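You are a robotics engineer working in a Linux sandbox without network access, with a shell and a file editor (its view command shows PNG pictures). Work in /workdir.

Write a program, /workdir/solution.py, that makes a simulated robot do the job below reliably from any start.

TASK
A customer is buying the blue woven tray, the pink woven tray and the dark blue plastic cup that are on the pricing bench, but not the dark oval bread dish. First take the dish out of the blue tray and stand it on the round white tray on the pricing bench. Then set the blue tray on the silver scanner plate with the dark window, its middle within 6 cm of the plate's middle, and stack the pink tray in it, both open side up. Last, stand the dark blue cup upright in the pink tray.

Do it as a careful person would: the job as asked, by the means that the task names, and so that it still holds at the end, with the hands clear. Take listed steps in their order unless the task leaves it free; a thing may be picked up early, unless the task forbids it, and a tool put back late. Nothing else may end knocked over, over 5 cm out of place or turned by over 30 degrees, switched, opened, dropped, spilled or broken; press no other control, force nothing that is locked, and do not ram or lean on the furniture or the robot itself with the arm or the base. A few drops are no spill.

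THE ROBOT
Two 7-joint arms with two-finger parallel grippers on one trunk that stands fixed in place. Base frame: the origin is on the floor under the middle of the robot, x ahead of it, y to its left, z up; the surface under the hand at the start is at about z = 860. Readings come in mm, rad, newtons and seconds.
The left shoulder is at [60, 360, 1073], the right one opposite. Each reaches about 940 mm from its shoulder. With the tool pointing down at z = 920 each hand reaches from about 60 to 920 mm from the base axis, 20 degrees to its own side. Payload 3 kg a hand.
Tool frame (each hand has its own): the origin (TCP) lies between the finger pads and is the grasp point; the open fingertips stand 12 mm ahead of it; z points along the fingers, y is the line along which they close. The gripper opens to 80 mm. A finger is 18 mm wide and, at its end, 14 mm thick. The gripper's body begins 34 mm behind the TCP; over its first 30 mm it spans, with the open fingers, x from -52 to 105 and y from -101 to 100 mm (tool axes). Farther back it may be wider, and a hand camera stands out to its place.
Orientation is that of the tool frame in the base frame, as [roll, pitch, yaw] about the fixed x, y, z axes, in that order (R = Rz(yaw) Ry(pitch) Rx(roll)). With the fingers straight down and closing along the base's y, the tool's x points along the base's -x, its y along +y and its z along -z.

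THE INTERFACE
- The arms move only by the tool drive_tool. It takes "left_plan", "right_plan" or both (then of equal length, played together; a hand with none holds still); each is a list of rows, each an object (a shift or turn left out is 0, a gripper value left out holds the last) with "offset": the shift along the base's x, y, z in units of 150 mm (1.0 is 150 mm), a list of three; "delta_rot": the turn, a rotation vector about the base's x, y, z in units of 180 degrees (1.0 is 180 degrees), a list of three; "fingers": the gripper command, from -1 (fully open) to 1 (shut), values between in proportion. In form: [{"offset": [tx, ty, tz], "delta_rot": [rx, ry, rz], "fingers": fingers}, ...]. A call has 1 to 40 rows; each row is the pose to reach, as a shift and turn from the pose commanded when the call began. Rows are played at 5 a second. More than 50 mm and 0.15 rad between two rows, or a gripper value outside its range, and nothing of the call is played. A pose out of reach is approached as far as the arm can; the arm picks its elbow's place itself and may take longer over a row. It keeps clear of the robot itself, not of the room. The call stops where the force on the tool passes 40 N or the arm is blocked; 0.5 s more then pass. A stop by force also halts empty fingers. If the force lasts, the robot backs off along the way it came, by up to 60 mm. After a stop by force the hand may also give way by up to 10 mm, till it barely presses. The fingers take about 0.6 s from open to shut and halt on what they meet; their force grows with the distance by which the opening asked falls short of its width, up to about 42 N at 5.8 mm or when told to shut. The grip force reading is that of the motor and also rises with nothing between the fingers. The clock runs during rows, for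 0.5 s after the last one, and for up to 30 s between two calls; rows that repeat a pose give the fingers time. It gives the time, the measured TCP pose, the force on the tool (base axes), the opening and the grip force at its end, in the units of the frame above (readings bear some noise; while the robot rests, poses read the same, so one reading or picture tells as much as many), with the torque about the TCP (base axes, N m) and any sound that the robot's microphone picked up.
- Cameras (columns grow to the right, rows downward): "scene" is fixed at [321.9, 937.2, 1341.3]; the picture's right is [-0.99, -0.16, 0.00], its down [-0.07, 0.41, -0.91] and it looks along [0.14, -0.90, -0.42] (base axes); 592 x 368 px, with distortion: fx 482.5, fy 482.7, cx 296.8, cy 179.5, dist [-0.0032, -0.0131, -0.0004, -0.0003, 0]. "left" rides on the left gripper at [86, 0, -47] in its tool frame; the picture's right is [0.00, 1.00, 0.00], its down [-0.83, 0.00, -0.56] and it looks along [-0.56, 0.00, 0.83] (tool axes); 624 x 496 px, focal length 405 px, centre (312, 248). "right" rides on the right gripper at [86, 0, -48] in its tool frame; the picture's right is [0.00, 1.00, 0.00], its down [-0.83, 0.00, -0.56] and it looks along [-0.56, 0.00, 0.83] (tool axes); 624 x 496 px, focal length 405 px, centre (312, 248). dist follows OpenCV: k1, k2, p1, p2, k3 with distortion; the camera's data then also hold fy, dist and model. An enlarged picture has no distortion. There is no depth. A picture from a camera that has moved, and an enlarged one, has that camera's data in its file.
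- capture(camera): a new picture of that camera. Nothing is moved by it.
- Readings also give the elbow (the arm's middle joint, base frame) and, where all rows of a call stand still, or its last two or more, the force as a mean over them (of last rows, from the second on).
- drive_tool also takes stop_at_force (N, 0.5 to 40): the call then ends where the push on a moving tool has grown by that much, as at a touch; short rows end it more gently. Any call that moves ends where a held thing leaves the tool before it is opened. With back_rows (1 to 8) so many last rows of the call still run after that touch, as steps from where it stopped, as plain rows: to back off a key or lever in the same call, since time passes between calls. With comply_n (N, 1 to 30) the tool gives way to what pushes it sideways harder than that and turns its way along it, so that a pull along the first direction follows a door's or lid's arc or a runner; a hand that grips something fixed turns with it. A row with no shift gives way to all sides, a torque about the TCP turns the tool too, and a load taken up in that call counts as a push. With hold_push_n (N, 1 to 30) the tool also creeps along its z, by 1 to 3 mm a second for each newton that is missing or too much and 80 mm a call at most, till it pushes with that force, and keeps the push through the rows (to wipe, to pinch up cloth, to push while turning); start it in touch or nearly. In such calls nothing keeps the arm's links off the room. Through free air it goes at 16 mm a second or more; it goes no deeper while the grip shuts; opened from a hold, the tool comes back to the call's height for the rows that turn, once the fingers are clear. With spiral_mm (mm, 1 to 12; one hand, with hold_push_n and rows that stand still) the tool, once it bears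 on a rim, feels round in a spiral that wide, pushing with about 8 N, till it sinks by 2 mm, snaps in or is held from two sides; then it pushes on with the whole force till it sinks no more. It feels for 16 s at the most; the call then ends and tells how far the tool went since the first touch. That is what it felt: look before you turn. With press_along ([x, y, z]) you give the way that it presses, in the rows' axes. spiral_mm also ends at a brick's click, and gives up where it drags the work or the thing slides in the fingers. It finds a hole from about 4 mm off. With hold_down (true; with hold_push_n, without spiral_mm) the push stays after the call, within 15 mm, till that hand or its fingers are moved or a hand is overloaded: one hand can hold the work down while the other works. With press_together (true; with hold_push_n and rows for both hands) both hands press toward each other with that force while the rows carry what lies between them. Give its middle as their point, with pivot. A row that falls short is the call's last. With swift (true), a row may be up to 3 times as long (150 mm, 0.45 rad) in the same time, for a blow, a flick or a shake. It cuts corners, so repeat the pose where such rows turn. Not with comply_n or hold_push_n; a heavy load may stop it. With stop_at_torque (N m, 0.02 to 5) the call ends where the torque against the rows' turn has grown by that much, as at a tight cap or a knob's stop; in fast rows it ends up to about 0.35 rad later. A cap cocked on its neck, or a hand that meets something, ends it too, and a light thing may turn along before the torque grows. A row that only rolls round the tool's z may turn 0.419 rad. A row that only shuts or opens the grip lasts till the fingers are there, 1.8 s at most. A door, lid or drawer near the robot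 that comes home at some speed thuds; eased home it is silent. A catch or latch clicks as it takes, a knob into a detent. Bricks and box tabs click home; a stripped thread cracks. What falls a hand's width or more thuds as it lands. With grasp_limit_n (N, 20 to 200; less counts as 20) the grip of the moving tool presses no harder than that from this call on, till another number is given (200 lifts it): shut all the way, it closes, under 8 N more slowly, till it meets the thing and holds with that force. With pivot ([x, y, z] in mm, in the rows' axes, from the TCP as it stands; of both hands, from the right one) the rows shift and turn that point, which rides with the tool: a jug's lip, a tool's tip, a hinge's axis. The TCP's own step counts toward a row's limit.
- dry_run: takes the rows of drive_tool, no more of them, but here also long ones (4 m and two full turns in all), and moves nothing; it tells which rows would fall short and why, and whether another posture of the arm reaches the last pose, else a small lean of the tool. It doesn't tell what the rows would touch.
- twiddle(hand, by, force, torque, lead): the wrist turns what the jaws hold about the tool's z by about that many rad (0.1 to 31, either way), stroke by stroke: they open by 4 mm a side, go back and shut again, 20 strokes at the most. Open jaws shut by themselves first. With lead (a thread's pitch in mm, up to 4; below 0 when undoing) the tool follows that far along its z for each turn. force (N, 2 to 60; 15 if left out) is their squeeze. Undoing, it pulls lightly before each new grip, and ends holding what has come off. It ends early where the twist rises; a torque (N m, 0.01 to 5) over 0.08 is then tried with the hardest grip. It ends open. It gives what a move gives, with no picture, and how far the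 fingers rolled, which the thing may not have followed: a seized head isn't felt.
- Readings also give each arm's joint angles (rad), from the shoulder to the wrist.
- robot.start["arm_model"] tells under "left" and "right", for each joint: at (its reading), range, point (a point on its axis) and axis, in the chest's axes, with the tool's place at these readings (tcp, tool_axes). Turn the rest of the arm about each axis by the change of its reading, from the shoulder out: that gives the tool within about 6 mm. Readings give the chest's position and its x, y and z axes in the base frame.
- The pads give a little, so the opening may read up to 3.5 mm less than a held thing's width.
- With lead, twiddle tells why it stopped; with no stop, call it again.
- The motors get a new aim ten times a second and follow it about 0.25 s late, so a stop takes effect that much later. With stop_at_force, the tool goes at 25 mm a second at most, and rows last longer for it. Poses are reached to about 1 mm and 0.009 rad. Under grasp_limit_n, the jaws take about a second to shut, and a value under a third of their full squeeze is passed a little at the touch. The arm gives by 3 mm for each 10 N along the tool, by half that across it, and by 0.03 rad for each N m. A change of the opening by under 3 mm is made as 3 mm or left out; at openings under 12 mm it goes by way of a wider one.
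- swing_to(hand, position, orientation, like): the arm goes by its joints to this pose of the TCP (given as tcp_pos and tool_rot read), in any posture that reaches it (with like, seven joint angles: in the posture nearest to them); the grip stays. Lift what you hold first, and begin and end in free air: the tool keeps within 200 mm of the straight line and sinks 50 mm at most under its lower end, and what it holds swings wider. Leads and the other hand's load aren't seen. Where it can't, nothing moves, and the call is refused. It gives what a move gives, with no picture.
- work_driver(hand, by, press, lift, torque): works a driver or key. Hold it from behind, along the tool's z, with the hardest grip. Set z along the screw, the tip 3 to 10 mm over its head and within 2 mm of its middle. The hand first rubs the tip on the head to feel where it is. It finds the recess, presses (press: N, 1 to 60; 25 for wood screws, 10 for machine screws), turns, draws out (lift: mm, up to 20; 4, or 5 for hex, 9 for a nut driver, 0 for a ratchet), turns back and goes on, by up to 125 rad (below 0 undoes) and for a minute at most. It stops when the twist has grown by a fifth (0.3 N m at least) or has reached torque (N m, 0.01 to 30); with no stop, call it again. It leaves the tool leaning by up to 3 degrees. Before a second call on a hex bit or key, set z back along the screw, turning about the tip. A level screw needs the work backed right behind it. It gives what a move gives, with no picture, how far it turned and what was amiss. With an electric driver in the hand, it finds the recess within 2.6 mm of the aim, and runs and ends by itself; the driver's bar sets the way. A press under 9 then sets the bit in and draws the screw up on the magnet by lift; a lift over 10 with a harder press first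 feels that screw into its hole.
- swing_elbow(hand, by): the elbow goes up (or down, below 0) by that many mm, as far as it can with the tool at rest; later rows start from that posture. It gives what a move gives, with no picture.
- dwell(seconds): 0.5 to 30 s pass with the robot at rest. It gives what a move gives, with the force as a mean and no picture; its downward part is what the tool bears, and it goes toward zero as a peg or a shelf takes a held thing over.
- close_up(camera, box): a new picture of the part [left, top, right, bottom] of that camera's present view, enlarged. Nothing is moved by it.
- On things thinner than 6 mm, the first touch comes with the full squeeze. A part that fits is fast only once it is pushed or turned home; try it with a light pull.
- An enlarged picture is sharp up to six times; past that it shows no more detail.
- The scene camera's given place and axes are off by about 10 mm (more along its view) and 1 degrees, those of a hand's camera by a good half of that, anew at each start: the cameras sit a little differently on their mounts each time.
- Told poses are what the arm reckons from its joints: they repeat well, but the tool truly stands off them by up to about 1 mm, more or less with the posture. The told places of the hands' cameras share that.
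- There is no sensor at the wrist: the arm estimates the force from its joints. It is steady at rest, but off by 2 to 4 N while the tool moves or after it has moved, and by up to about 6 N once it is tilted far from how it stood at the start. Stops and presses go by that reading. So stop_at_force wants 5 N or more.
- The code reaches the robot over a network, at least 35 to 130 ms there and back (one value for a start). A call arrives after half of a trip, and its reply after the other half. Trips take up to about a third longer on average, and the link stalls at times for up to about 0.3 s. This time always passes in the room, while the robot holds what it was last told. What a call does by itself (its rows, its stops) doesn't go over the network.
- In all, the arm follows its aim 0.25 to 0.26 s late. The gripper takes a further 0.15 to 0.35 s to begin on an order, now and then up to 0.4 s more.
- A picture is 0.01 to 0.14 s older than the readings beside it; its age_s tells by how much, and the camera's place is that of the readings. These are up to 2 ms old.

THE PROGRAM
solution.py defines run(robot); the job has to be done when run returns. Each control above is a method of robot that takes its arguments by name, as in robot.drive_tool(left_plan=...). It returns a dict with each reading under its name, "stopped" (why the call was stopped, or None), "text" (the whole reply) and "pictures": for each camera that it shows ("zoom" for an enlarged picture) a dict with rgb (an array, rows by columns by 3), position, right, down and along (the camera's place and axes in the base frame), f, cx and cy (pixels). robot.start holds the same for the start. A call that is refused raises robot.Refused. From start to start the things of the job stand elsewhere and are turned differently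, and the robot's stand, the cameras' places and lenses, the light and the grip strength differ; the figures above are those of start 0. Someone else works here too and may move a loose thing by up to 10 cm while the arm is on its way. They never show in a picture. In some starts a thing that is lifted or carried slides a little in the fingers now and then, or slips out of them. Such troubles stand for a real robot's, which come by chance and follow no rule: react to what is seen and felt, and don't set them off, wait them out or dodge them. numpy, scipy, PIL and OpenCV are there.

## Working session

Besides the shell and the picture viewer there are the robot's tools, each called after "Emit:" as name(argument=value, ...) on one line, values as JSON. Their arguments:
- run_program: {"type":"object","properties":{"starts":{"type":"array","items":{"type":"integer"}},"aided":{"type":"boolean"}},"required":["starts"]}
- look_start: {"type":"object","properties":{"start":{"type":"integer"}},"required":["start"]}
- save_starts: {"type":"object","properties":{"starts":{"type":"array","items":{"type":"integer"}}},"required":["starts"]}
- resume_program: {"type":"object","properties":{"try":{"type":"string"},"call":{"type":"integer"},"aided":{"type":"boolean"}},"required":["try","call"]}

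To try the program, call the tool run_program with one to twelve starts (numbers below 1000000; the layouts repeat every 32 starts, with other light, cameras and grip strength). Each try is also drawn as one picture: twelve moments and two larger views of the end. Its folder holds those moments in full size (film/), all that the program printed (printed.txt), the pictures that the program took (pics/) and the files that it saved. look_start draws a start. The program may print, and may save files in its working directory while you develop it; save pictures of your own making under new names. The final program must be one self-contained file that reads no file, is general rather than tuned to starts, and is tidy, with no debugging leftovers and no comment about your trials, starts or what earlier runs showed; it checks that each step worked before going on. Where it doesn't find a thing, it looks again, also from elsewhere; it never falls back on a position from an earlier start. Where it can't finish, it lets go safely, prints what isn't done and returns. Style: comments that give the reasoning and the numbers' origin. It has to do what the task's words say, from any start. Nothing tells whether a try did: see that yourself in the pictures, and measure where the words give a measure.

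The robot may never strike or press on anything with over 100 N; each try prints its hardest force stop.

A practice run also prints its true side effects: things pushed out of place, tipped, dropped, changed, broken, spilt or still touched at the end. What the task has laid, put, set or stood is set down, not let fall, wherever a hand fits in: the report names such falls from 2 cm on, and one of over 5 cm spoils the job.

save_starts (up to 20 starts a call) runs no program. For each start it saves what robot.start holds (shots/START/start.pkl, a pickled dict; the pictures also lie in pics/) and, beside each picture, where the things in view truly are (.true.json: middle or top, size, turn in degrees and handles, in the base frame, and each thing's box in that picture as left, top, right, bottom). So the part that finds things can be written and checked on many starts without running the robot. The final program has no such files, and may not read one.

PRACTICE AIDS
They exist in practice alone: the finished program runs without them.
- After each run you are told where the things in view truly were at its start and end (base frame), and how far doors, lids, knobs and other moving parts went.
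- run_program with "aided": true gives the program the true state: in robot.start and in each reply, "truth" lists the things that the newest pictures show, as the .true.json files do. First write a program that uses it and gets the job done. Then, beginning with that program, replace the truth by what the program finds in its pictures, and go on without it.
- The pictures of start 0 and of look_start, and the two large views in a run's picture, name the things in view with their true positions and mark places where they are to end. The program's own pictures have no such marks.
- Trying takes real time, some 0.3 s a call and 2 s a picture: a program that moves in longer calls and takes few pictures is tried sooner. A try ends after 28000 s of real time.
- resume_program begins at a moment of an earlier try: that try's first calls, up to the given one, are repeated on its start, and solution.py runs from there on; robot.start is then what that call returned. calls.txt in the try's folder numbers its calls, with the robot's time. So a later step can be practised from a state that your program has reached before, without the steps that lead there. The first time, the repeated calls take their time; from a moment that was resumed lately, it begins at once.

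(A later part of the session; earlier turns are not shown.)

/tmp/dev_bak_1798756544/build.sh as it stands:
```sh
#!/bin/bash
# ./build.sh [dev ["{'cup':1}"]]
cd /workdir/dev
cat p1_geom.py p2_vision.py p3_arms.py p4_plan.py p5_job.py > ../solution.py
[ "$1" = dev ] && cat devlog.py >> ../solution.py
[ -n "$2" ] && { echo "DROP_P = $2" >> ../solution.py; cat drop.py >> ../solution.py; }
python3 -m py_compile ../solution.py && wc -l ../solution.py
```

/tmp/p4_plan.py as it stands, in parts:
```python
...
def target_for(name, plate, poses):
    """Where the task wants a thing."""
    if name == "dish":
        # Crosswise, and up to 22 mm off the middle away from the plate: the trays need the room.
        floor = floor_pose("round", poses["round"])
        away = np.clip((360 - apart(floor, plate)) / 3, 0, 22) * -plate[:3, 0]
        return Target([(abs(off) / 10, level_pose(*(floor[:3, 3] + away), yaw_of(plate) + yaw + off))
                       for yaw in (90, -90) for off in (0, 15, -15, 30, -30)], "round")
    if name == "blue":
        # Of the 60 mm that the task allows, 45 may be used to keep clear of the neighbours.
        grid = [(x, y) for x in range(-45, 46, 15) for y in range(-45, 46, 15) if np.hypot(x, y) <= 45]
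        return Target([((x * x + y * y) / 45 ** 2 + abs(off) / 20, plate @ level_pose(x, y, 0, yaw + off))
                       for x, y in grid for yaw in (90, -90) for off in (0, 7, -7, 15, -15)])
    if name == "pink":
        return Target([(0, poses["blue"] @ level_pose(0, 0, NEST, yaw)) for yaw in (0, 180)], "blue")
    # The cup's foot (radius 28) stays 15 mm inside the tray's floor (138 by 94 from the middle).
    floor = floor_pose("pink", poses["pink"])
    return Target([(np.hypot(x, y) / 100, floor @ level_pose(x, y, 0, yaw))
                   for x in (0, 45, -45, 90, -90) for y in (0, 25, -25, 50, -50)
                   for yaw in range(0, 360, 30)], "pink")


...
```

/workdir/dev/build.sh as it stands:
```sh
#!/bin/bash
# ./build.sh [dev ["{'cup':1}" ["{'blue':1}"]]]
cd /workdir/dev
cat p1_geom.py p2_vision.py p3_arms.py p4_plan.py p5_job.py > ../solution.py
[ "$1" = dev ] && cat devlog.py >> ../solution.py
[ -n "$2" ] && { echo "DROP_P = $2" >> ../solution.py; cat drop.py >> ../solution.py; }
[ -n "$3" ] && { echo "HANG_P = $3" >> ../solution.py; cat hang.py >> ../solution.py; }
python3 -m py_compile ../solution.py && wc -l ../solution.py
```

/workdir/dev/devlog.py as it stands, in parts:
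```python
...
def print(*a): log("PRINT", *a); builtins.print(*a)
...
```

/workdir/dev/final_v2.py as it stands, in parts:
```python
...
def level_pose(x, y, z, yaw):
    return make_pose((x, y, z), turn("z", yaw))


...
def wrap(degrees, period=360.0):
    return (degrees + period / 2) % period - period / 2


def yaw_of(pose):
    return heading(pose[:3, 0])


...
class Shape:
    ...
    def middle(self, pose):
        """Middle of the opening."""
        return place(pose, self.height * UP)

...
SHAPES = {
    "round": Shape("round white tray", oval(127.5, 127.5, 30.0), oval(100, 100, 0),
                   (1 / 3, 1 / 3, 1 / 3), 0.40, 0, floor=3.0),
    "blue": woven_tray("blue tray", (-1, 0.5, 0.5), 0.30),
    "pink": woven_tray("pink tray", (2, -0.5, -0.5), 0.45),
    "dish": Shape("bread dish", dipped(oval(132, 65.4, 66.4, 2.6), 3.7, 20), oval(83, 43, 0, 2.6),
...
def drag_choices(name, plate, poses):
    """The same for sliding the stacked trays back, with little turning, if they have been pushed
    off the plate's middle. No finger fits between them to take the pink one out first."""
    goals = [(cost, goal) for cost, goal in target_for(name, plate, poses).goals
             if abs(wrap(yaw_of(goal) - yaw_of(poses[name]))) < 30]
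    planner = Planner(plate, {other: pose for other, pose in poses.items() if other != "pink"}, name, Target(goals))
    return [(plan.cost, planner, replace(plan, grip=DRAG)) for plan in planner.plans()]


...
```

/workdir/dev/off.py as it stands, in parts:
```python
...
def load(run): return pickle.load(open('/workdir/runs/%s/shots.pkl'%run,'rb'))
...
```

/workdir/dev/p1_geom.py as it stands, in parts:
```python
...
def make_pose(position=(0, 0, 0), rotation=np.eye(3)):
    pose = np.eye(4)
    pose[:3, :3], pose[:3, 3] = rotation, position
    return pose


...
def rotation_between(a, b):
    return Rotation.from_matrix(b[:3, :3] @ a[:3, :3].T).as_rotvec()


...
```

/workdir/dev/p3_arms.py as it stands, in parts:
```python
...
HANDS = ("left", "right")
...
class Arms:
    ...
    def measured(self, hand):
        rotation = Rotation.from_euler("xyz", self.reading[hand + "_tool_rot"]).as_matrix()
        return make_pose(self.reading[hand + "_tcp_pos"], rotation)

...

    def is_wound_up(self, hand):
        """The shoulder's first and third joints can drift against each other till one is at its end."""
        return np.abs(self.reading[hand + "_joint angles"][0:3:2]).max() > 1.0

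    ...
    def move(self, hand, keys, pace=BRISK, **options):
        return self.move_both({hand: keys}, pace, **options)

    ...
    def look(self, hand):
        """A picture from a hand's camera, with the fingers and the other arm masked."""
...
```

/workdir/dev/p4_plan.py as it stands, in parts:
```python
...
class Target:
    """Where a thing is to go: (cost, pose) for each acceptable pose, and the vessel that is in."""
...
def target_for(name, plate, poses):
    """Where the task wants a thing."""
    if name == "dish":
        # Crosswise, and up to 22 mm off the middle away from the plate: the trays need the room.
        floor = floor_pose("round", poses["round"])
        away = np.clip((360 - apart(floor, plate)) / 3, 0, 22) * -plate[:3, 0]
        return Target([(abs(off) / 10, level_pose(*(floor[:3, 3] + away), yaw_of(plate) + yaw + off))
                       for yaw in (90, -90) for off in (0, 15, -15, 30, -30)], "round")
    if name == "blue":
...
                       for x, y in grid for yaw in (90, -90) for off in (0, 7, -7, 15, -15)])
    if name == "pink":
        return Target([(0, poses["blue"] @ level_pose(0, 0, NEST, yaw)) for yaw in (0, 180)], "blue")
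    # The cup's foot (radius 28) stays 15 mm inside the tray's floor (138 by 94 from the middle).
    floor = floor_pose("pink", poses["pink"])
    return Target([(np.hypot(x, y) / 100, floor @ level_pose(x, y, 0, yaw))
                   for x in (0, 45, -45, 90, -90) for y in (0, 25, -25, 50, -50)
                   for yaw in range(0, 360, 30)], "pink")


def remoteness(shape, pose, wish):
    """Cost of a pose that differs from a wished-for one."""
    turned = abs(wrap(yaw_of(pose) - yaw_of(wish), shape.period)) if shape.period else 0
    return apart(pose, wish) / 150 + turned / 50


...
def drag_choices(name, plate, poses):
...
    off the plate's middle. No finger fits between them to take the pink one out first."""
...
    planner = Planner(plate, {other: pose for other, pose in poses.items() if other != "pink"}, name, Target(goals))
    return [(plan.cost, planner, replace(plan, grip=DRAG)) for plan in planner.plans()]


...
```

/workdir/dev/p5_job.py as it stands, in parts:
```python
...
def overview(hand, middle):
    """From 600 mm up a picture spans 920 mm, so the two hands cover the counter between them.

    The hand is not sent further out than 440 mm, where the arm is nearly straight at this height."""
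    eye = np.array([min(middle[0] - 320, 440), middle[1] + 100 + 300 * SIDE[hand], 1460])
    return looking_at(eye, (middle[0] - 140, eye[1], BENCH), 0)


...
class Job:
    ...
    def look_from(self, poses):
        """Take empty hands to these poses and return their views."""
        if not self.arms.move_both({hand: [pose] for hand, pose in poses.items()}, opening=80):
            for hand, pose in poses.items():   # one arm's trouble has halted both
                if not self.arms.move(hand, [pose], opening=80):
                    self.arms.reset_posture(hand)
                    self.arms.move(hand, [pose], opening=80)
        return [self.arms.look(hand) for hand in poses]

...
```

```bash
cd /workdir
python3 - <<'E'
p='/workdir/dev/p4_plan.py'; s=open(p).read()
old='''        # Of the 60 mm that the task allows, 45 may be used to keep clear of the neighbours.
        grid = [(x, y) for x in range(-45, 46, 15) for y in range(-45, 46, 15) if np.hypot(x, y) <= 45]
        return Target([((x * x + y * y) / 45 ** 2 + abs(off) / 20, plate @ level_pose(x, y, 0, yaw + off))
'''
new='''        # Of the 60 mm that the task allows, 50 may be used to keep clear of the neighbours. Between
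        # 28 and 45 mm across, the tray's underside catches hard on the plate's edge, so not there.
        grid = list(itertools.product((-22, -11, 0, 11, 22, 48), (-15, 0, 15)))
        return Target([((x * x + y * y) / 50 ** 2 + abs(off) / 20, plate @ level_pose(x, y, 0, yaw + off))
'''
assert old in s; s=s.replace(old,new)
old='''    """The same for sliding the stacked trays back, with little turning, if they have been pushed
    off the plate's middle. No finger fits between them to take the pink one out first."""
    goals = [(cost, goal) for cost, goal in target_for(name, plate, poses).goals
             if abs(wrap(yaw_of(goal) - yaw_of(poses[name]))) < 30]
'''
new='''    """The same for sliding the stacked trays back, by as little as will do, if they have been pushed
    off the plate's middle. No finger fits between them to take the pink one out first."""
    goals = [(10 * remoteness(SHAPES[name], goal, poses[name]), goal) for _, goal in target_for(name, plate, poses).goals
             if abs(wrap(yaw_of(goal) - yaw_of(poses[name]))) < 30]
'''
assert old in s; s=s.replace(old,new)
s=s.replace('''    goals = [(10 * remoteness(SHAPES[name], goal, poses[name]), goal) for _, goal in target_for(name, plate, poses).goals
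             if abs(wrap(yaw_of(goal) - yaw_of(poses[name]))) < 30]
''','''    goals = [(10 * remoteness(SHAPES[name], goal, poses[name]), goal)
             for _, goal in target_for(name, plate, poses).goals if abs(wrap(yaw_of(goal) - yaw_of(poses[name]))) < 30]
''')
open(p,'w').write(s)
E
awk '{ if (length($0)>m) m=length($0) } END {print m}' dev/final_v2.py; time python3 dev/t34.py free | cut -c1-110
```

```text
118
 0 round [-358.    7.] | 3.1 pl [-97. 402.] y82 tw 64>60 rl0/0 gap20
 1 round [-250.   -2.] | 4.5 br [48.  0.] y7 tw -9>-151 rl0/5 gap8
 2 round [-310.    0.] | 3.5 br [ 22. -15.] y15 tw -16>-142 rl0/5 gap14
 3 round [-343.   17.] | 0.9 br [-11.   0.] y-0 tw -62>17 rl0/5 gap20
 4 round [-297.  -10.] | 1.8 br [22.  0.] y7 tw -16>-155 rl0/5 gap18
 5 round [-276.   24.] | 2.3 br [48. 15.] y0 tw -14>-157 rl0/5 gap21
 6 round [-285.   -7.] | 2.5 br [22.  0.] y15 tw -16>-144 rl0/5 gap14
 7 round [-259.    5.] | 3.1 br [48. 15.] y-0 tw -61>18 rl5/0 gap12
 8 round [-310.    0.] | 1.2 br [11.  0.] y-0 tw -62>15 rl5/0 gap17
 9 round [-270.  100.] | 2.2 br [22.  0.] y7 tw -19>-152 rl0/5 gap13
10 round [-345.   26.] | 1.0 br [-11.   0.] y-0 tw -64>14 rl0/5 gap18
11 round [-314.   56.] | 1.1 br [ 0. 15.] y-0 tw -64>13 rl0/5 gap17
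12 round [-310.    0.] | 1.2 br [11.  0.] y-0 tw -58>17 rl5/0 gap17
13 round [-237.   -1.] | 6.6 br [48.  0.] y0 tw -14>-162 rl0/26 gap9
14 round [-274.  -20.] | 2.3 br [48.  0.] y0 tw 157>15 rl0/5 gap19
15 round [-242.   31.] | 5.0 br [48.  0.] y0 tw -13>-154 rl0/14 gap11
16 round [-310.    0.] | 1.2 br [11.  0.] y-0 tw -67>10 rl5/0 gap17
17 round [-320.   84.] | 1.2 br [11.  0.] y15 tw -23>-147 rl0/0 gap21
18 round [-343.    1.] | 0.9 br [-11.   0.] y-0 tw -69>11 rl0/5 gap20
19 round [-303.  -17.] | 1.6 br [11.  0.] y7 tw -16>-155 rl0/5 gap20
20 round [-331.   -8.] | 0.9 br [0. 0.] y-0 tw -57>22 rl0/5 gap18
21 round [-331.    2.] | 0.8 br [0. 0.] y-0 tw -57>22 rl0/5 gap20
22 round [-272.   57.] | 1.9 br [48. 15.] y-0 tw -60>18 rl0/5 gap18
23 round [-310.    0.] | 3.6 br [-11.   0.] y-15 tw -68>-11 rl0/5 gap15
24 round [-254.  -12.] | 3.9 br [48.  0.] y7 tw -19>-151 rl0/5 gap10
25 round [-321.   23.] | 0.6 br [0. 0.] y-0 tw -69>9 rl0/0 gap16
26 round [-339.   30.] | 0.9 br [-11.  15.] y-0 tw -67>10 rl0/0 gap14
27 round [-275.   12.] | 4.0 br [ 22. -15.] y7 tw -12>-147 rl0/10 gap12
28 round [-319.  -15.] | 3.9 pl [-102.  385.] y-87 tw -98>-104 rl0/0 gap20
29 round [-276.   22.] | 3.0 br [ 22. -15.] y15 tw -9>-138 rl0/5 gap14
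30 round [-353.   19.] | 1.0 br [22.  0.] y-0 tw -59>20 rl0/0 gap15
31 round [-244.   28.] | 4.8 br [48.  0.] y0 tw -20>-157 rl0/10 gap11
real	2m53.567s
user	4m55.742s
sys	0m1.258s
```

```bash
cd /workdir; cat runs/0[2-4]*/out.txt | grep -v "dry" | grep "short\|reach" | grep -v PRINT | sed 's/[0-9]\+\(\.[0-9]\+\)\?/N/g; s/\[[^]]*\]//g' | cut -c1-230 | sort | uniq -c | sort -rn | head; cat runs/0[2-4]*/out.txt | grep -v "dry" | grep "short" | grep " n3 " | cut -c1-260 | head -5
```

```text
      8   #N tN r nN  F  op N N  right hand out of reach, approached as far as the arm can: row N (row N: the arm can't take that pose from this posture; short by N mm and N rad
      3   #N tN l nN  F  op N N  left hand out of reach, approached as far as the arm can: row N (row N: the arm is stretched; short by N mm and N rad)
      3   #N tN l nN  F  op N N  left hand out of reach, approached as far as the arm can: row N (row N: joint N at its end (N is at the shoulder); short by N mm and N rad)
      2   #N tN l nN  F  op N N  left hand out of reach, approached as far as the arm can: row N (row N: the arm would meet the other arm; short by N mm and N rad)
      1   #N tN r nN  F  op N N  right hand out of reach, approached as far as the arm can: row N (row N: the arm is stretched; short by N mm and N rad)
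      1   #N tN l nN  F  op N N  right hand out of reach, approached as far as the arm can: row N (row N: the arm is stretched; short by N mm and N rad)
  #77 t102.5 r n3 [633.7, -149.6, 912.1] F [-0.8, 0.9, -0.3] op 43.9 0.0  right hand out of reach, approached as far as the arm can: row 1 (row 1: the arm can't take that pose from this posture; short by 0.0 mm and 0.052 rad
  #79 t108.1 r n3 [583.4, -33.3, 918.4] F [-1.0, -0.9, 3.6] op 43.7 0.1  right hand out of reach, approached as far as the arm can: row 1 (row 1: the arm can't take that pose from this posture; short by 0.0 mm and 0.087 rad
  #137 t205.9 r n3 [583.9, -112.6, 909.2] F [-1.0, -1.0, -1.7] op 43.9 0.0  right hand out of reach, approached as far as the arm can: row 1 (row 1: the arm can't take that pose from this posture; short by 0.0 mm and 0.052 rad
  #76 t101.5 r n3 [557.4, -46.8, 911.7] F [0.9, 0.7, 0.2] op 44.5 0.1  right hand out of reach, approached as far as the arm can: row 1 (row 1: the arm can't take that pose from this posture; short by 0.0 mm and 0.052 rad
  #78 t110.0 r n3 [577.6, -166.5, 912.0] F [0.2, -0.1, 2.3] op 43.4 0.1  right hand out of reach, approached as far as the arm can: row 1 (row 1: the arm can't take that pose from this posture; short by 0.0 mm and 0.052 rad
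```

```bash
cd /workdir; cat > dev/t35.py <<'E'
exec(open('/workdir/dev/off.py').read())
import glob
D=[]
for f in sorted(glob.glob('/workdir/runs/*/shots.pkl')):
    run=f.split('/')[-2]
    if int(run[:3])<21: continue
    S=load(run); U=[s for s in S if 'update' in s]
    if not U: continue
    plate=U[0]['plate']; n0=U[0]['n']
    for s in S:
        if 'cam' in s and s['n']>=n0-1 and s['cam'] in HANDS:
            h=s['cam']; r=s['read']; M=make_pose(r[h+'_tcp_pos'],Rotation.from_euler('xyz',r[h+'_tool_rot']).as_matrix()); O=overview(h,plate[:3,3])
            d=M[:3,3]-O[:3,3]
            if np.linalg.norm(d)<30: D.append((run,s['n'],h,d,np.degrees(np.linalg.norm(rotation_between(M,O)))))
n=np.array([np.linalg.norm(d[3]) for d in D]); a=np.array([d[4] for d in D])
print(len(D),np.percentile(n,[50,90,95,99,100]),np.percentile(a,[50,90,95,99,100]))
seen=set()
for d,x in zip(D,n):
    if (x>2.5 or d[4]>1) and (d[0],d[2]) not in seen: seen.add((d[0],d[2])); print(d[0],d[1],d[2],d[3].round(1),round(d[4],1))
E
python3 dev/t35.py
```

```text
934 [0.57 1.04 1.46 4.54 8.86] [0.23 0.38 0.43 0.62 1.25]
024_start215 84 right [-0.3 -0.7 -8.3] 0.2
025_start123 84 right [-1.2  0.  -1.4] 1.1
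025_start128 81 right [-0.1 -0.8 -3.2] 0.3
025_start129 83 right [ 0.3 -0.1 -2.8] 0.2
025_start131 82 right [-0.  -0.2 -3.9] 0.4
031_start315 117 right [-0.5  0.3 -0.8] 1.2
043_start310 108 right [-1.  -0.2 -4.6] 0.2
043_start316 131 right [ 0.2 -0.8 -5.7] 0.3
```

```bash
cd /workdir; python3 - <<'E'
p='/workdir/dev/p3_arms.py'; s=open(p).read()
old='''    def is_wound_up(self, hand):'''
new='''    def true_up(self, hand):
        """In free air an empty hand follows its aim to 1 mm. More than twice that is an error in
        the aim, left by a call that was cut short while the hand was in touch."""
        if np.linalg.norm(self.measured(hand)[:3, 3] - self.aim[hand][:3, 3]) > 2:
            self.aim[hand] = self.measured(hand)

    def is_wound_up(self, hand):'''
assert s.count(old)==1; open(p,'w').write(s.replace(old,new))
p='/workdir/dev/p5_job.py'; s=open(p).read()
old='''                    self.arms.move(hand, [pose], opening=80)
        return [self.arms.look(hand) for hand in poses]'''
new='''                    self.arms.move(hand, [pose], opening=80)
        for hand in poses:
            self.arms.true_up(hand)
        return [self.arms.look(hand) for hand in poses]'''
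assert s.count(old)==1; open(p,'w').write(s.replace(old,new))
E
dev/build.sh; cp solution.py dev/final_v3.py; diff dev/final_v2.py dev/final_v3.py; md5sum solution.py
```

```text
1582 ../solution.py
614a615,620
>     def true_up(self, hand):
>         """In free air an empty hand follows its aim to 1 mm. More than twice that is an error in
>         the aim, left by a call that was cut short while the hand was in touch."""
>         if np.linalg.norm(self.measured(hand)[:3, 3] - self.aim[hand][:3, 3]) > 2:
>             self.aim[hand] = self.measured(hand)
> 
1006,1008c1012,1015
<         # Of the 60 mm that the task allows, 45 may be used to keep clear of the neighbours.
<         grid = [(x, y) for x in range(-45, 46, 15) for y in range(-45, 46, 15) if np.hypot(x, y) <= 45]
<         return Target([((x * x + y * y) / 45 ** 2 + abs(off) / 20, plate @ level_pose(x, y, 0, yaw + off))
---
>         # Of the 60 mm that the task allows, 50 may be used to keep clear of the neighbours. Between
>         # 28 and 45 mm across, the tray's underside catches hard on the plate's edge, so not there.
>         grid = list(itertools.product((-22, -11, 0, 11, 22, 48), (-15, 0, 15)))
>         return Target([((x * x + y * y) / 50 ** 2 + abs(off) / 20, plate @ level_pose(x, y, 0, yaw + off))
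1082c1089
<     """The same for sliding the stacked trays back, with little turning, if they have been pushed
---
>     """The same for sliding the stacked trays back, by as little as will do, if they have been pushed
1084,1085c1091,1092
<     goals = [(cost, goal) for cost, goal in target_for(name, plate, poses).goals
<              if abs(wrap(yaw_of(goal) - yaw_of(poses[name]))) < 30]
---
>     goals = [(10 * remoteness(SHAPES[name], goal, poses[name]), goal)
>              for _, goal in target_for(name, plate, poses).goals if abs(wrap(yaw_of(goal) - yaw_of(poses[name]))) < 30]
1319a1327,1328
>         for hand in poses:
>             self.arms.true_up(hand)
8e05ec669dda0670bcb2b6de7d78824f  solution.py
```

Emit:
run_program(starts=[336,337,338,339,340,341,342,343,344,345,346,347])

```text
start 336: the program ran to its end; ended at 195 s after 144 calls; force stops 0; side effects: none; picture: runs/059_start336/film.png
truly, at the start (base frame, mm): bread dish middle [550.0, -360.0, 898.0], turned 0.0 degrees; round tray middle [400.0, -50.0, 876.0], turned -90.0 degrees; woven tray middle [550.0, -360.0, 891.0], turned -90.0 degrees; scanner plate top [710.0, -50.0, 862.0], turned -90.0 degrees; woven tray middle [695.0, 464.0, 891.0], turned 23.0 degrees; plastic cup middle [361.0, 335.0, 910.0], turned 135.0 degrees; new tray top [695.0, 464.0, 864.0], turned 23.0 degrees; top label chest drawer middle [594.0, 467.0, 741.0], slid to 0.0 (shut 0.0, open 655.0); print key middle [863.0, -378.0, 949.0], slid to -0.0 (shut 0.0, open 3.0)
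truly, at the end (base frame, mm): bread dish middle [384.0, -49.0, 897.0], turned 90.0 degrees; round tray middle [400.0, -50.0, 876.0], turned -90.0 degrees; woven tray middle [723.0, -49.0, 894.0], turned 0.0 degrees; scanner plate top [710.0, -50.0, 862.0], turned -90.0 degrees; woven tray middle [723.0, -49.0, 898.0], turned 0.0 degrees; plastic cup middle [723.0, -49.0, 921.0], turned 162.0 degrees; new tray top [723.0, -49.0, 871.0], turned 0.0 degrees
truly, parts that move: top label chest drawer slides from 0 (shut) to 655 (open) mm: 0 at the start, 0 to 0 on the way, 0 at the end; print key slides from 0 (shut) to 3 (open) mm: -0 at the start, -0 to -0 on the way, -0 at the end; barcode scanner trigger turns from 0 (shut) to 12 (open) degrees: -0 at the start, -0 to -0 on the way, -0 at the end; price checker switch turns from -12 (shut) to 12 (open) degrees: 12 at the start, 12 to 12 on the way, 12 at the end; printer lid turns from 0 (shut) to 95 (open) degrees: -0 at the start, -0 to -0 on the way, -0 at the end; clear key slides from 0 (shut) to 3 (open) mm: -0 at the start, -0 to -0 on the way, -0 at the end; second label chest drawer slides from 0 (shut) to 655 (open) mm: 0 at the start, 0 to 0 on the way, 0 at the end
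All done.

start 337: the program ran to its end; ended at 210 s after 147 calls; force stops 0; side effects: none; picture: runs/059_start337/film.png
truly, at the start (base frame, mm): bread dish middle [600.0, -360.0, 898.0], turned 0.0 degrees; round tray middle [440.0, 34.0, 876.0], turned 87.0 degrees; woven tray middle [600.0, -360.0, 891.0], turned -90.0 degrees; scanner plate top [760.0, -50.0, 862.0], turned -90.0 degrees; woven tray middle [709.0, 428.0, 891.0], turned 158.0 degrees; plastic cup middle [443.0, 375.0, 910.0], turned 81.0 degrees; new tray top [709.0, 428.0, 864.0], turned 158.0 degrees; print key middle [913.0, -378.0, 949.0], slid to -0.0 (shut 0.0, open 3.0); promotion sticker middle [642.0, -545.0, 861.0], turned -94.0 degrees; backing card middle [640.0, -580.0, 860.0], turned -94.0 degrees; ticket printer middle [965.0, -340.0, 902.0], turned -90.0 degrees; printer lid middle [1016.0, -340.0, 958.0], turned to -0.0 degrees (shut 0.0, open 95.0); delivery docket middle [800.0, -580.0, 860.0], turned -86.0 degrees; label roll middle [1004.0, -340.0, 910.0], turned -90.0 degrees
truly, at the end (base frame, mm): bread dish middle [430.0, 35.0, 897.0], turned 90.0 degrees; round tray middle [440.0, 34.0, 876.0], turned 87.0 degrees; woven tray middle [772.0, -48.0, 894.0], turned -165.0 degrees; scanner plate top [760.0, -50.0, 862.0], turned -90.0 degrees; woven tray middle [772.0, -49.0, 898.0], turned -165.0 degrees; plastic cup middle [746.0, -56.0, 921.0], turned 66.0 degrees; new tray top [772.0, -49.0, 871.0], turned -165.0 degrees
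truly, parts that move: print key slides from 0 (shut) to 3 (open) mm: -0 at the start, -0 to -0 on the way, -0 at the end; printer lid turns from 0 (shut) to 95 (open) degrees: -0 at the start, -0 to -0 on the way, -0 at the end; barcode scanner trigger turns from 0 (shut) to 12 (open) degrees: -0 at the start, -0 to -0 on the way, -0 at the end; price checker switch turns from -12 (shut) to 12 (open) degrees: 12 at the start, 12 to 12 on the way, 12 at the end; clear key slides from 0 (shut) to 3 (open) mm: -0 at the start, -0 to -0 on the way, -0 at the end; top label chest drawer slides from 0 (shut) to 655 (open) mm: 0 at the start, 0 to 0 on the way, 0 at the end; second label chest drawer slides from 0 (shut) to 655 (open) mm: 0 at the start, 0 to 0 on the way, 0 at the end; third label chest drawer slides from 0 (shut) to 655 (open) mm: 0 at the start, 0 to 0 on the way, 0 at the end
All done.

start 338: the program ran to its end; ended at 215 s after 151 calls; force stops 0; side effects: none; picture: runs/059_start338/film.png
truly, at the start (base frame, mm): bread dish middle [650.0, -310.0, 898.0], turned 0.0 degrees; round tray middle [467.0, 1.0, 876.0], turned -15.0 degrees; woven tray middle [650.0, -310.0, 891.0], turned -90.0 degrees; scanner plate top [810.0, 0.0, 862.0], turned -90.0 degrees; woven tray middle [785.0, 448.0, 891.0], turned -69.0 degrees; plastic cup middle [452.0, 370.0, 910.0], turned -116.0 degrees; new tray top [785.0, 448.0, 864.0], turned -69.0 degrees
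truly, at the end (base frame, mm): bread dish middle [461.0, 2.0, 897.0], turned 90.0 degrees; round tray middle [467.0, 1.0, 876.0], turned -15.0 degrees; woven tray middle [800.0, 0.0, 893.0], turned 0.0 degrees; scanner plate top [810.0, 0.0, 862.0], turned -90.0 degrees; woven tray middle [800.0, 0.0, 898.0], turned 0.0 degrees; plastic cup middle [774.0, 0.0, 921.0], turned -116.0 degrees; new tray top [800.0, 0.0, 871.0], turned 0.0 degrees
truly, parts that move: barcode scanner trigger turns from 0 (shut) to 12 (open) degrees: -0 at the start, -0 to -0 on the way, -0 at the end; price checker switch turns from -12 (shut) to 12 (open) degrees: 12 at the start, 12 to 12 on the way, 12 at the end; print key slides from 0 (shut) to 3 (open) mm: -0 at the start, -0 to -0 on the way, -0 at the end; printer lid turns from 0 (shut) to 95 (open) degrees: -0 at the start, -0 to -0 on the way, -0 at the end; clear key slides from 0 (shut) to 3 (open) mm: -0 at the start, -0 to -0 on the way, -0 at the end
All done.

start 339: the program ran to its end; ended at 233 s after 176 calls; force stops 0; side effects: none; picture: runs/059_start339/film.png
truly, at the start (base frame, mm): bread dish middle [550.0, -410.0, 898.0], turned 0.0 degrees; round tray middle [407.0, -117.0, 876.0], turned 95.0 degrees; woven tray middle [550.0, -410.0, 891.0], turned -90.0 degrees; scanner plate top [710.0, -100.0, 862.0], turned -90.0 degrees; woven tray middle [603.0, 447.0, 891.0], turned -145.0 degrees; plastic cup middle [294.0, 151.0, 910.0], turned -170.0 degrees; new tray top [603.0, 447.0, 864.0], turned -145.0 degrees; print key middle [863.0, -428.0, 949.0], slid to -0.0 (shut 0.0, open 3.0); ticket printer middle [915.0, -390.0, 902.0], turned -90.0 degrees
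truly, at the end (base frame, mm): bread dish middle [389.0, -116.0, 897.0], turned 90.0 degrees; round tray middle [407.0, -117.0, 876.0], turned 95.0 degrees; woven tray middle [723.0, -85.0, 894.0], turned -173.0 degrees; scanner plate top [710.0, -100.0, 862.0], turned -90.0 degrees; woven tray middle [723.0, -85.0, 898.0], turned -173.0 degrees; plastic cup middle [723.0, -85.0, 921.0], turned -156.0 degrees; new tray top [723.0, -85.0, 871.0], turned -173.0 degrees
truly, parts that move: print key slides from 0 (shut) to 3 (open) mm: -0 at the start, -0 to -0 on the way, -0 at the end; barcode scanner trigger turns from 0 (shut) to 12 (open) degrees: -0 at the start, -0 to -0 on the way, -0 at the end; price checker switch turns from -12 (shut) to 12 (open) degrees: 12 at the start, 12 to 12 on the way, 12 at the end; clear key slides from 0 (shut) to 3 (open) mm: -0 at the start, -0 to -0 on the way, -0 at the end; printer lid turns from 0 (shut) to 95 (open) degrees: -0 at the start, -0 to -0 on the way, -0 at the end; top label chest drawer slides from 0 (shut) to 655 (open) mm: 0 at the start, 0 to 0 on the way, 0 at the end; second label chest drawer slides from 0 (shut) to 655 (open) mm: 0 at the start, 0 to 0 on the way, 0 at the end
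Setback: the bread dish slipped out of the fingers.
Setback: the dark blue cup is no longer where it was.
All done.

start 340: the program ran to its end; ended at 194 s after 143 calls; force stops 0; side effects: none; picture: runs/059_start340/film.png
truly, at the start (base frame, mm): bread dish middle [600.0, -460.0, 898.0], turned 0.0 degrees; round tray middle [429.0, -158.0, 876.0], turned 92.0 degrees; woven tray middle [600.0, -460.0, 891.0], turned -90.0 degrees; scanner plate top [760.0, -150.0, 862.0], turned -90.0 degrees; woven tray middle [674.0, 374.0, 891.0], turned -147.0 degrees; plastic cup middle [419.0, 75.0, 910.0], turned -177.0 degrees; new tray top [674.0, 374.0, 864.0], turned -147.0 degrees; print key middle [913.0, -478.0, 949.0], slid to -0.0 (shut 0.0, open 3.0); barcode scanner trigger middle [1006.0, 25.0, 985.0], turned to -0.0 degrees (shut 0.0, open 12.0); lid middle [1055.0, 200.0, 1027.0], turned -80.0 degrees; promotion sticker middle [642.0, -645.0, 861.0], turned -94.0 degrees; barcode scanner middle [1040.0, 25.0, 956.0], turned -90.0 degrees; top label chest drawer middle [644.0, 367.0, 741.0], slid to 0.0 (shut 0.0, open 655.0); glass storage jar middle [1055.0, 200.0, 942.0], turned -80.0 degrees; ticket printer middle [965.0, -440.0, 902.0], turned -90.0 degrees; backing card middle [640.0, -680.0, 860.0], turned -94.0 degrees
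truly, at the end (base frame, mm): bread dish middle [420.0, -157.0, 897.0], turned 90.0 degrees; round tray middle [429.0, -158.0, 876.0], turned 92.0 degrees; woven tray middle [751.0, -150.0, 893.0], turned 0.0 degrees; scanner plate top [760.0, -150.0, 862.0], turned -90.0 degrees; woven tray middle [752.0, -150.0, 899.0], turned -180.0 degrees; plastic cup middle [751.0, -148.0, 922.0], turned -177.0 degrees; new tray top [752.0, -150.0, 872.0], turned -180.0 degrees
truly, parts that move: print key slides from 0 (shut) to 3 (open) mm: -0 at the start, -0 to -0 on the way, -0 at the end; barcode scanner trigger turns from 0 (shut) to 12 (open) degrees: -0 at the start, -0 to -0 on the way, -0 at the end; top label chest drawer slides from 0 (shut) to 655 (open) mm: 0 at the start, 0 to 0 on the way, 0 at the end; price checker switch turns from -12 (shut) to 12 (open) degrees: 12 at the start, 12 to 12 on the way, 12 at the end; printer lid turns from 0 (shut) to 95 (open) degrees: -0 at the start, -0 to -0 on the way, -0 at the end; clear key slides from 0 (shut) to 3 (open) mm: -0 at the start, -0 to -0 on the way, -0 at the end; left stock cupboard door turns from 0 (shut) to 108 (open) degrees: 0 at the start, 0 to 0 on the way, 0 at the end; second label chest drawer slides from 0 (shut) to 655 (open) mm: 0 at the start, 0 to 0 on the way, 0 at the end
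All done.

start 341: the program ran to its end; ended at 219 s after 149 calls; force stops 0; side effects: none; picture: runs/059_start341/film.png
truly, at the start (base frame, mm): bread dish middle [600.0, -460.0, 898.0], turned 0.0 degrees; round tray middle [429.0, -148.0, 876.0], turned 180.0 degrees; woven tray middle [600.0, -460.0, 891.0], turned -90.0 degrees; scanner plate top [760.0, -150.0, 862.0], turned -90.0 degrees; woven tray middle [626.0, 337.0, 891.0], turned -98.0 degrees; plastic cup middle [563.0, 71.0, 910.0], turned 98.0 degrees; new tray top [626.0, 337.0, 864.0], turned -98.0 degrees
truly, at the end (base frame, mm): bread dish middle [419.0, -147.0, 897.0], turned 90.0 degrees; round tray middle [429.0, -148.0, 876.0], turned 180.0 degrees; woven tray middle [749.0, -148.0, 894.0], turned 0.0 degrees; scanner plate top [760.0, -150.0, 862.0], turned -90.0 degrees; woven tray middle [749.0, -148.0, 898.0], turned 0.0 degrees; plastic cup middle [749.0, -148.0, 921.0], turned 99.0 degrees; new tray top [749.0, -148.0, 871.0], turned 0.0 degrees
truly, parts that move: barcode scanner trigger turns from 0 (shut) to 12 (open) degrees: -0 at the start, -0 to -0 on the way, -0 at the end; price checker switch turns from -12 (shut) to 12 (open) degrees: 12 at the start, 12 to 12 on the way, 12 at the end; print key slides from 0 (shut) to 3 (open) mm: -0 at the start, -0 to -0 on the way, -0 at the end; printer lid turns from 0 (shut) to 95 (open) degrees: -0 at the start, -0 to -0 on the way, -0 at the end; clear key slides from 0 (shut) to 3 (open) mm: -0 at the start, -0 to -0 on the way, -0 at the end
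All done.

start 342: the program ran to its end; ended at 210 s after 146 calls; force stops 0; side effects: none; picture: runs/059_start342/film.png
truly, at the start (base frame, mm): bread dish middle [500.0, -460.0, 898.0], turned 0.0 degrees; round tray middle [388.0, -93.0, 876.0], turned 177.0 degrees; woven tray middle [500.0, -460.0, 891.0], turned -90.0 degrees; scanner plate top [660.0, -150.0, 862.0], turned -90.0 degrees; woven tray middle [567.0, 373.0, 891.0], turned -84.0 degrees; plastic cup middle [426.0, 148.0, 910.0], turned 124.0 degrees; new tray top [567.0, 373.0, 864.0], turned -84.0 degrees; barcode scanner trigger middle [906.0, 25.0, 985.0], turned to -0.0 degrees (shut 0.0, open 12.0); lid middle [955.0, 200.0, 1027.0], turned -80.0 degrees; print key middle [813.0, -478.0, 949.0], slid to -0.0 (shut 0.0, open 3.0); barcode scanner middle [940.0, 25.0, 956.0], turned -90.0 degrees; glass storage jar middle [955.0, 200.0, 942.0], turned -80.0 degrees; ticket printer middle [865.0, -440.0, 902.0], turned -90.0 degrees
truly, at the end (base frame, mm): bread dish middle [366.0, -91.0, 897.0], turned 90.0 degrees; round tray middle [388.0, -93.0, 876.0], turned 177.0 degrees; woven tray middle [709.0, -135.0, 894.0], turned 0.0 degrees; scanner plate top [660.0, -150.0, 862.0], turned -90.0 degrees; woven tray middle [710.0, -135.0, 899.0], turned -180.0 degrees; plastic cup middle [707.0, -133.0, 922.0], turned 124.0 degrees; new tray top [710.0, -135.0, 872.0], turned -180.0 degrees
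truly, parts that move: barcode scanner trigger turns from 0 (shut) to 12 (open) degrees: -0 at the start, -0 to -0 on the way, -0 at the end; print key slides from 0 (shut) to 3 (open) mm: -0 at the start, -0 to -0 on the way, -0 at the end; price checker switch turns from -12 (shut) to 12 (open) degrees: 12 at the start, 12 to 12 on the way, 12 at the end; clear key slides from 0 (shut) to 3 (open) mm: -0 at the start, -0 to -0 on the way, -0 at the end; printer lid turns from 0 (shut) to 95 (open) degrees: -0 at the start, -0 to -0 on the way, -0 at the end
All done.

start 343: the program ran to its end; ended at 211 s after 148 calls; force stops 0; side effects: none; picture: runs/059_start343/film.png
truly, at the start (base frame, mm): bread dish middle [550.0, -360.0, 898.0], turned 0.0 degrees; round tray middle [400.0, -50.0, 876.0], turned -90.0 degrees; woven tray middle [550.0, -360.0, 891.0], turned -90.0 degrees; scanner plate top [710.0, -50.0, 862.0], turned -90.0 degrees; woven tray middle [659.0, 325.0, 891.0], turned 77.0 degrees; plastic cup middle [334.0, 380.0, 910.0], turned -169.0 degrees; new tray top [659.0, 325.0, 864.0], turned 77.0 degrees; barcode scanner trigger middle [957.0, 125.0, 985.0], turned to -0.0 degrees (shut 0.0, open 12.0); lid middle [1005.0, 300.0, 1027.0], turned -80.0 degrees; barcode scanner middle [990.0, 125.0, 956.0], turned -90.0 degrees; promotion sticker middle [592.0, -545.0, 861.0], turned -94.0 degrees; print key middle [863.0, -378.0, 949.0], slid to -0.0 (shut 0.0, open 3.0); glass storage jar middle [1005.0, 300.0, 942.0], turned -80.0 degrees
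truly, at the end (base frame, mm): bread dish middle [384.0, -49.0, 897.0], turned 90.0 degrees; round tray middle [400.0, -50.0, 876.0], turned -90.0 degrees; woven tray middle [700.0, -49.0, 893.0], turned -15.0 degrees; scanner plate top [710.0, -50.0, 862.0], turned -90.0 degrees; woven tray middle [701.0, -49.0, 899.0], turned 165.0 degrees; plastic cup middle [700.0, -50.0, 922.0], turned -124.0 degrees; new tray top [701.0, -50.0, 872.0], turned 165.0 degrees
truly, parts that move: barcode scanner trigger turns from 0 (shut) to 12 (open) degrees: -0 at the start, -0 to -0 on the way, -0 at the end; print key slides from 0 (shut) to 3 (open) mm: -0 at the start, -0 to -0 on the way, -0 at the end; price checker switch turns from -12 (shut) to 12 (open) degrees: 12 at the start, 12 to 12 on the way, 12 at the end; printer lid turns from 0 (shut) to 95 (open) degrees: -0 at the start, -0 to -0 on the way, -0 at the end; clear key slides from 0 (shut) to 3 (open) mm: -0 at the start, -0 to -0 on the way, -0 at the end; top label chest drawer slides from 0 (shut) to 655 (open) mm: 0 at the start, 0 to 0 on the way, 0 at the end; second label chest drawer slides from 0 (shut) to 655 (open) mm: 0 at the start, 0 to 0 on the way, 0 at the end
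All done.

start 344: the program ran to its end; ended at 217 s after 145 calls; force stops 0; side effects: none; picture: runs/059_start344/film.png
truly, at the start (base frame, mm): bread dish middle [600.0, -410.0, 898.0], turned 0.0 degrees; round tray middle [506.0, -112.0, 876.0], turned 10.0 degrees; woven tray middle [600.0, -410.0, 891.0], turned -90.0 degrees; scanner plate top [760.0, -100.0, 862.0], turned -90.0 degrees; woven tray middle [717.0, 355.0, 891.0], turned 57.0 degrees; plastic cup middle [401.0, 103.0, 910.0], turned 98.0 degrees; new tray top [717.0, 355.0, 864.0], turned 57.0 degrees; print key middle [913.0, -428.0, 949.0], slid to -0.0 (shut 0.0, open 3.0); promotion sticker middle [642.0, -595.0, 861.0], turned -94.0 degrees
truly, at the end (base frame, mm): bread dish middle [484.0, -111.0, 897.0], turned 90.0 degrees; round tray middle [506.0, -112.0, 876.0], turned 10.0 degrees; woven tray middle [809.0, -100.0, 894.0], turned 180.0 degrees; scanner plate top [760.0, -100.0, 862.0], turned -90.0 degrees; woven tray middle [809.0, -100.0, 899.0], turned 0.0 degrees; plastic cup middle [808.0, -99.0, 922.0], turned 98.0 degrees; new tray top [808.0, -100.0, 872.0], turned 0.0 degrees
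truly, parts that move: print key slides from 0 (shut) to 3 (open) mm: -0 at the start, -0 to -0 on the way, -0 at the end; barcode scanner trigger turns from 0 (shut) to 12 (open) degrees: -0 at the start, -0 to -0 on the way, -0 at the end; price checker switch turns from -12 (shut) to 12 (open) degrees: 12 at the start, 12 to 12 on the way, 12 at the end; clear key slides from 0 (shut) to 3 (open) mm: -0 at the start, -0 to -0 on the way, -0 at the end; printer lid turns from 0 (shut) to 95 (open) degrees: -0 at the start, -0 to -0 on the way, -0 at the end; top label chest drawer slides from 0 (shut) to 655 (open) mm: 0 at the start, 0 to 0 on the way, 0 at the end; second label chest drawer slides from 0 (shut) to 655 (open) mm: 0 at the start, 0 to 0 on the way, 0 at the end
All done.

start 345: the program ran to its end; ended at 198 s after 147 calls; force stops 0; side effects: none; picture: runs/059_start345/film.png
truly, at the start (base frame, mm): bread dish middle [550.0, -360.0, 898.0], turned 0.0 degrees; round tray middle [389.0, -27.0, 876.0], turned 87.0 degrees; woven tray middle [550.0, -360.0, 891.0], turned -90.0 degrees; scanner plate top [710.0, -50.0, 862.0], turned -90.0 degrees; woven tray middle [512.0, 450.0, 891.0], turned -81.0 degrees; plastic cup middle [317.0, 210.0, 910.0], turned -110.0 degrees; new tray top [512.0, 450.0, 864.0], turned -81.0 degrees
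truly, at the end (base frame, mm): bread dish middle [376.0, -27.0, 897.0], turned 90.0 degrees; round tray middle [389.0, -27.0, 876.0], turned 87.0 degrees; woven tray middle [711.0, -34.0, 894.0], turned 0.0 degrees; scanner plate top [710.0, -50.0, 862.0], turned -90.0 degrees; woven tray middle [712.0, -33.0, 899.0], turned 180.0 degrees; plastic cup middle [712.0, -32.0, 922.0], turned -50.0 degrees; new tray top [712.0, -33.0, 872.0], turned 180.0 degrees
truly, parts that move: barcode scanner trigger turns from 0 (shut) to 12 (open) degrees: -0 at the start, -0 to -0 on the way, -0 at the end; price checker switch turns from -12 (shut) to 12 (open) degrees: 12 at the start, 12 to 12 on the way, 12 at the end; print key slides from 0 (shut) to 3 (open) mm: -0 at the start, -0 to -0 on the way, -0 at the end; printer lid turns from 0 (shut) to 95 (open) degrees: -0 at the start, -0 to -0 on the way, -0 at the end; left stock cupboard door turns from 0 (shut) to 108 (open) degrees: 0 at the start, 0 to 0 on the way, 0 at the end; clear key slides from 0 (shut) to 3 (open) mm: -0 at the start, -0 to -0 on the way, -0 at the end; top label chest drawer slides from 0 (shut) to 655 (open) mm: 0 at the start, 0 to 0 on the way, 0 at the end; second label chest drawer slides from 0 (shut) to 655 (open) mm: 0 at the start, 0 to 0 on the way, 0 at the end
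All done.

start 346: the program ran to its end; ended at 194 s after 147 calls; force stops 0; side effects: none; picture: runs/059_start346/film.png
truly, at the start (base frame, mm): bread dish middle [600.0, -360.0, 898.0], turned 0.0 degrees; round tray middle [421.0, -20.0, 876.0], turned -172.0 degrees; woven tray middle [600.0, -360.0, 891.0], turned -90.0 degrees; scanner plate top [760.0, -50.0, 862.0], turned -90.0 degrees; woven tray middle [689.0, 495.0, 891.0], turned -20.0 degrees; plastic cup middle [396.0, 451.0, 910.0], turned 33.0 degrees; new tray top [689.0, 495.0, 864.0], turned -20.0 degrees
truly, at the end (base frame, mm): bread dish middle [415.0, -17.0, 897.0], turned 90.0 degrees; round tray middle [421.0, -20.0, 876.0], turned -172.0 degrees; woven tray middle [751.0, -33.0, 894.0], turned 0.0 degrees; scanner plate top [760.0, -50.0, 862.0], turned -90.0 degrees; woven tray middle [751.0, -33.0, 898.0], turned 0.0 degrees; plastic cup middle [752.0, -34.0, 921.0], turned 34.0 degrees; new tray top [751.0, -33.0, 871.0], turned 0.0 degrees
truly, parts that move: barcode scanner trigger turns from 0 (shut) to 12 (open) degrees: -0 at the start, -0 to -0 on the way, -0 at the end; price checker switch turns from -12 (shut) to 12 (open) degrees: 12 at the start, 12 to 12 on the way, 12 at the end; clear key slides from 0 (shut) to 3 (open) mm: -0 at the start, -0 to -0 on the way, -0 at the end; print key slides from 0 (shut) to 3 (open) mm: -0 at the start, -0 to -0 on the way, -0 at the end; printer lid turns from 0 (shut) to 95 (open) degrees: -0 at the start, -0 to -0 on the way, -0 at the end; left stock cupboard door turns from 0 (shut) to 108 (open) degrees: 0 at the start, 0 to 0 on the way, 0 at the end; top label chest drawer slides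 from 0 (shut) to 655 (open) mm: 0 at the start, 0 to 0 on the way, 0 at the end; second label chest drawer slides from 0 (shut) to 655 (open) mm: 0 at the start, 0 to 0 on the way, 0 at the end
All done.

start 347: the program ran to its end; ended at 255 s after 174 calls; force stops 0; side effects: none; picture: runs/059_start347/film.png
truly, at the start (base frame, mm): bread dish middle [550.0, -460.0, 898.0], turned 0.0 degrees; round tray middle [435.0, -138.0, 876.0], turned -77.0 degrees; woven tray middle [550.0, -460.0, 891.0], turned -90.0 degrees; scanner plate top [710.0, -150.0, 862.0], turned -90.0 degrees; woven tray middle [670.0, 285.0, 891.0], turned 162.0 degrees; plastic cup middle [295.0, 319.0, 910.0], turned 20.0 degrees; new tray top [670.0, 285.0, 864.0], turned 162.0 degrees; print key middle [863.0, -478.0, 949.0], slid to -0.0 (shut 0.0, open 3.0)
truly, at the end (base frame, mm): bread dish middle [412.0, -135.0, 897.0], turned 90.0 degrees; round tray middle [435.0, -138.0, 876.0], turned -77.0 degrees; woven tray middle [736.0, -165.0, 894.0], turned -173.0 degrees; scanner plate top [710.0, -150.0, 862.0], turned -90.0 degrees; woven tray middle [736.0, -165.0, 898.0], turned -173.0 degrees; plastic cup middle [733.0, -162.0, 921.0], turned 26.0 degrees; new tray top [736.0, -165.0, 871.0], turned -173.0 degrees
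truly, parts that move: print key slides from 0 (shut) to 3 (open) mm: -0 at the start, -0 to -0 on the way, -0 at the end; barcode scanner trigger turns from 0 (shut) to 12 (open) degrees: -0 at the start, -0 to -0 on the way, -0 at the end; price checker switch turns from -12 (shut) to 12 (open) degrees: 12 at the start, 12 to 12 on the way, 12 at the end; clear key slides from 0 (shut) to 3 (open) mm: -0 at the start, -0 to -0 on the way, -0 at the end; printer lid turns from 0 (shut) to 95 (open) degrees: -0 at the start, -0 to -0 on the way, -0 at the end
All done.
```

```bash
cd /workdir; sed -i 's/(-22, -11, 0, 11, 22, 48)/(-20, -10, 0, 10, 20, 48)/' dev/p4_plan.py; dev/build.sh; cp solution.py dev/final_v4.py; diff dev/final_v3.py dev/final_v4.py; md5sum solution.py
```

```text
1582 ../solution.py
1014c1014
<         grid = list(itertools.product((-22, -11, 0, 11, 22, 48), (-15, 0, 15)))
---
>         grid = list(itertools.product((-20, -10, 0, 10, 20, 48), (-15, 0, 15)))
189d1389cd149d93061131537831570f  solution.py
```

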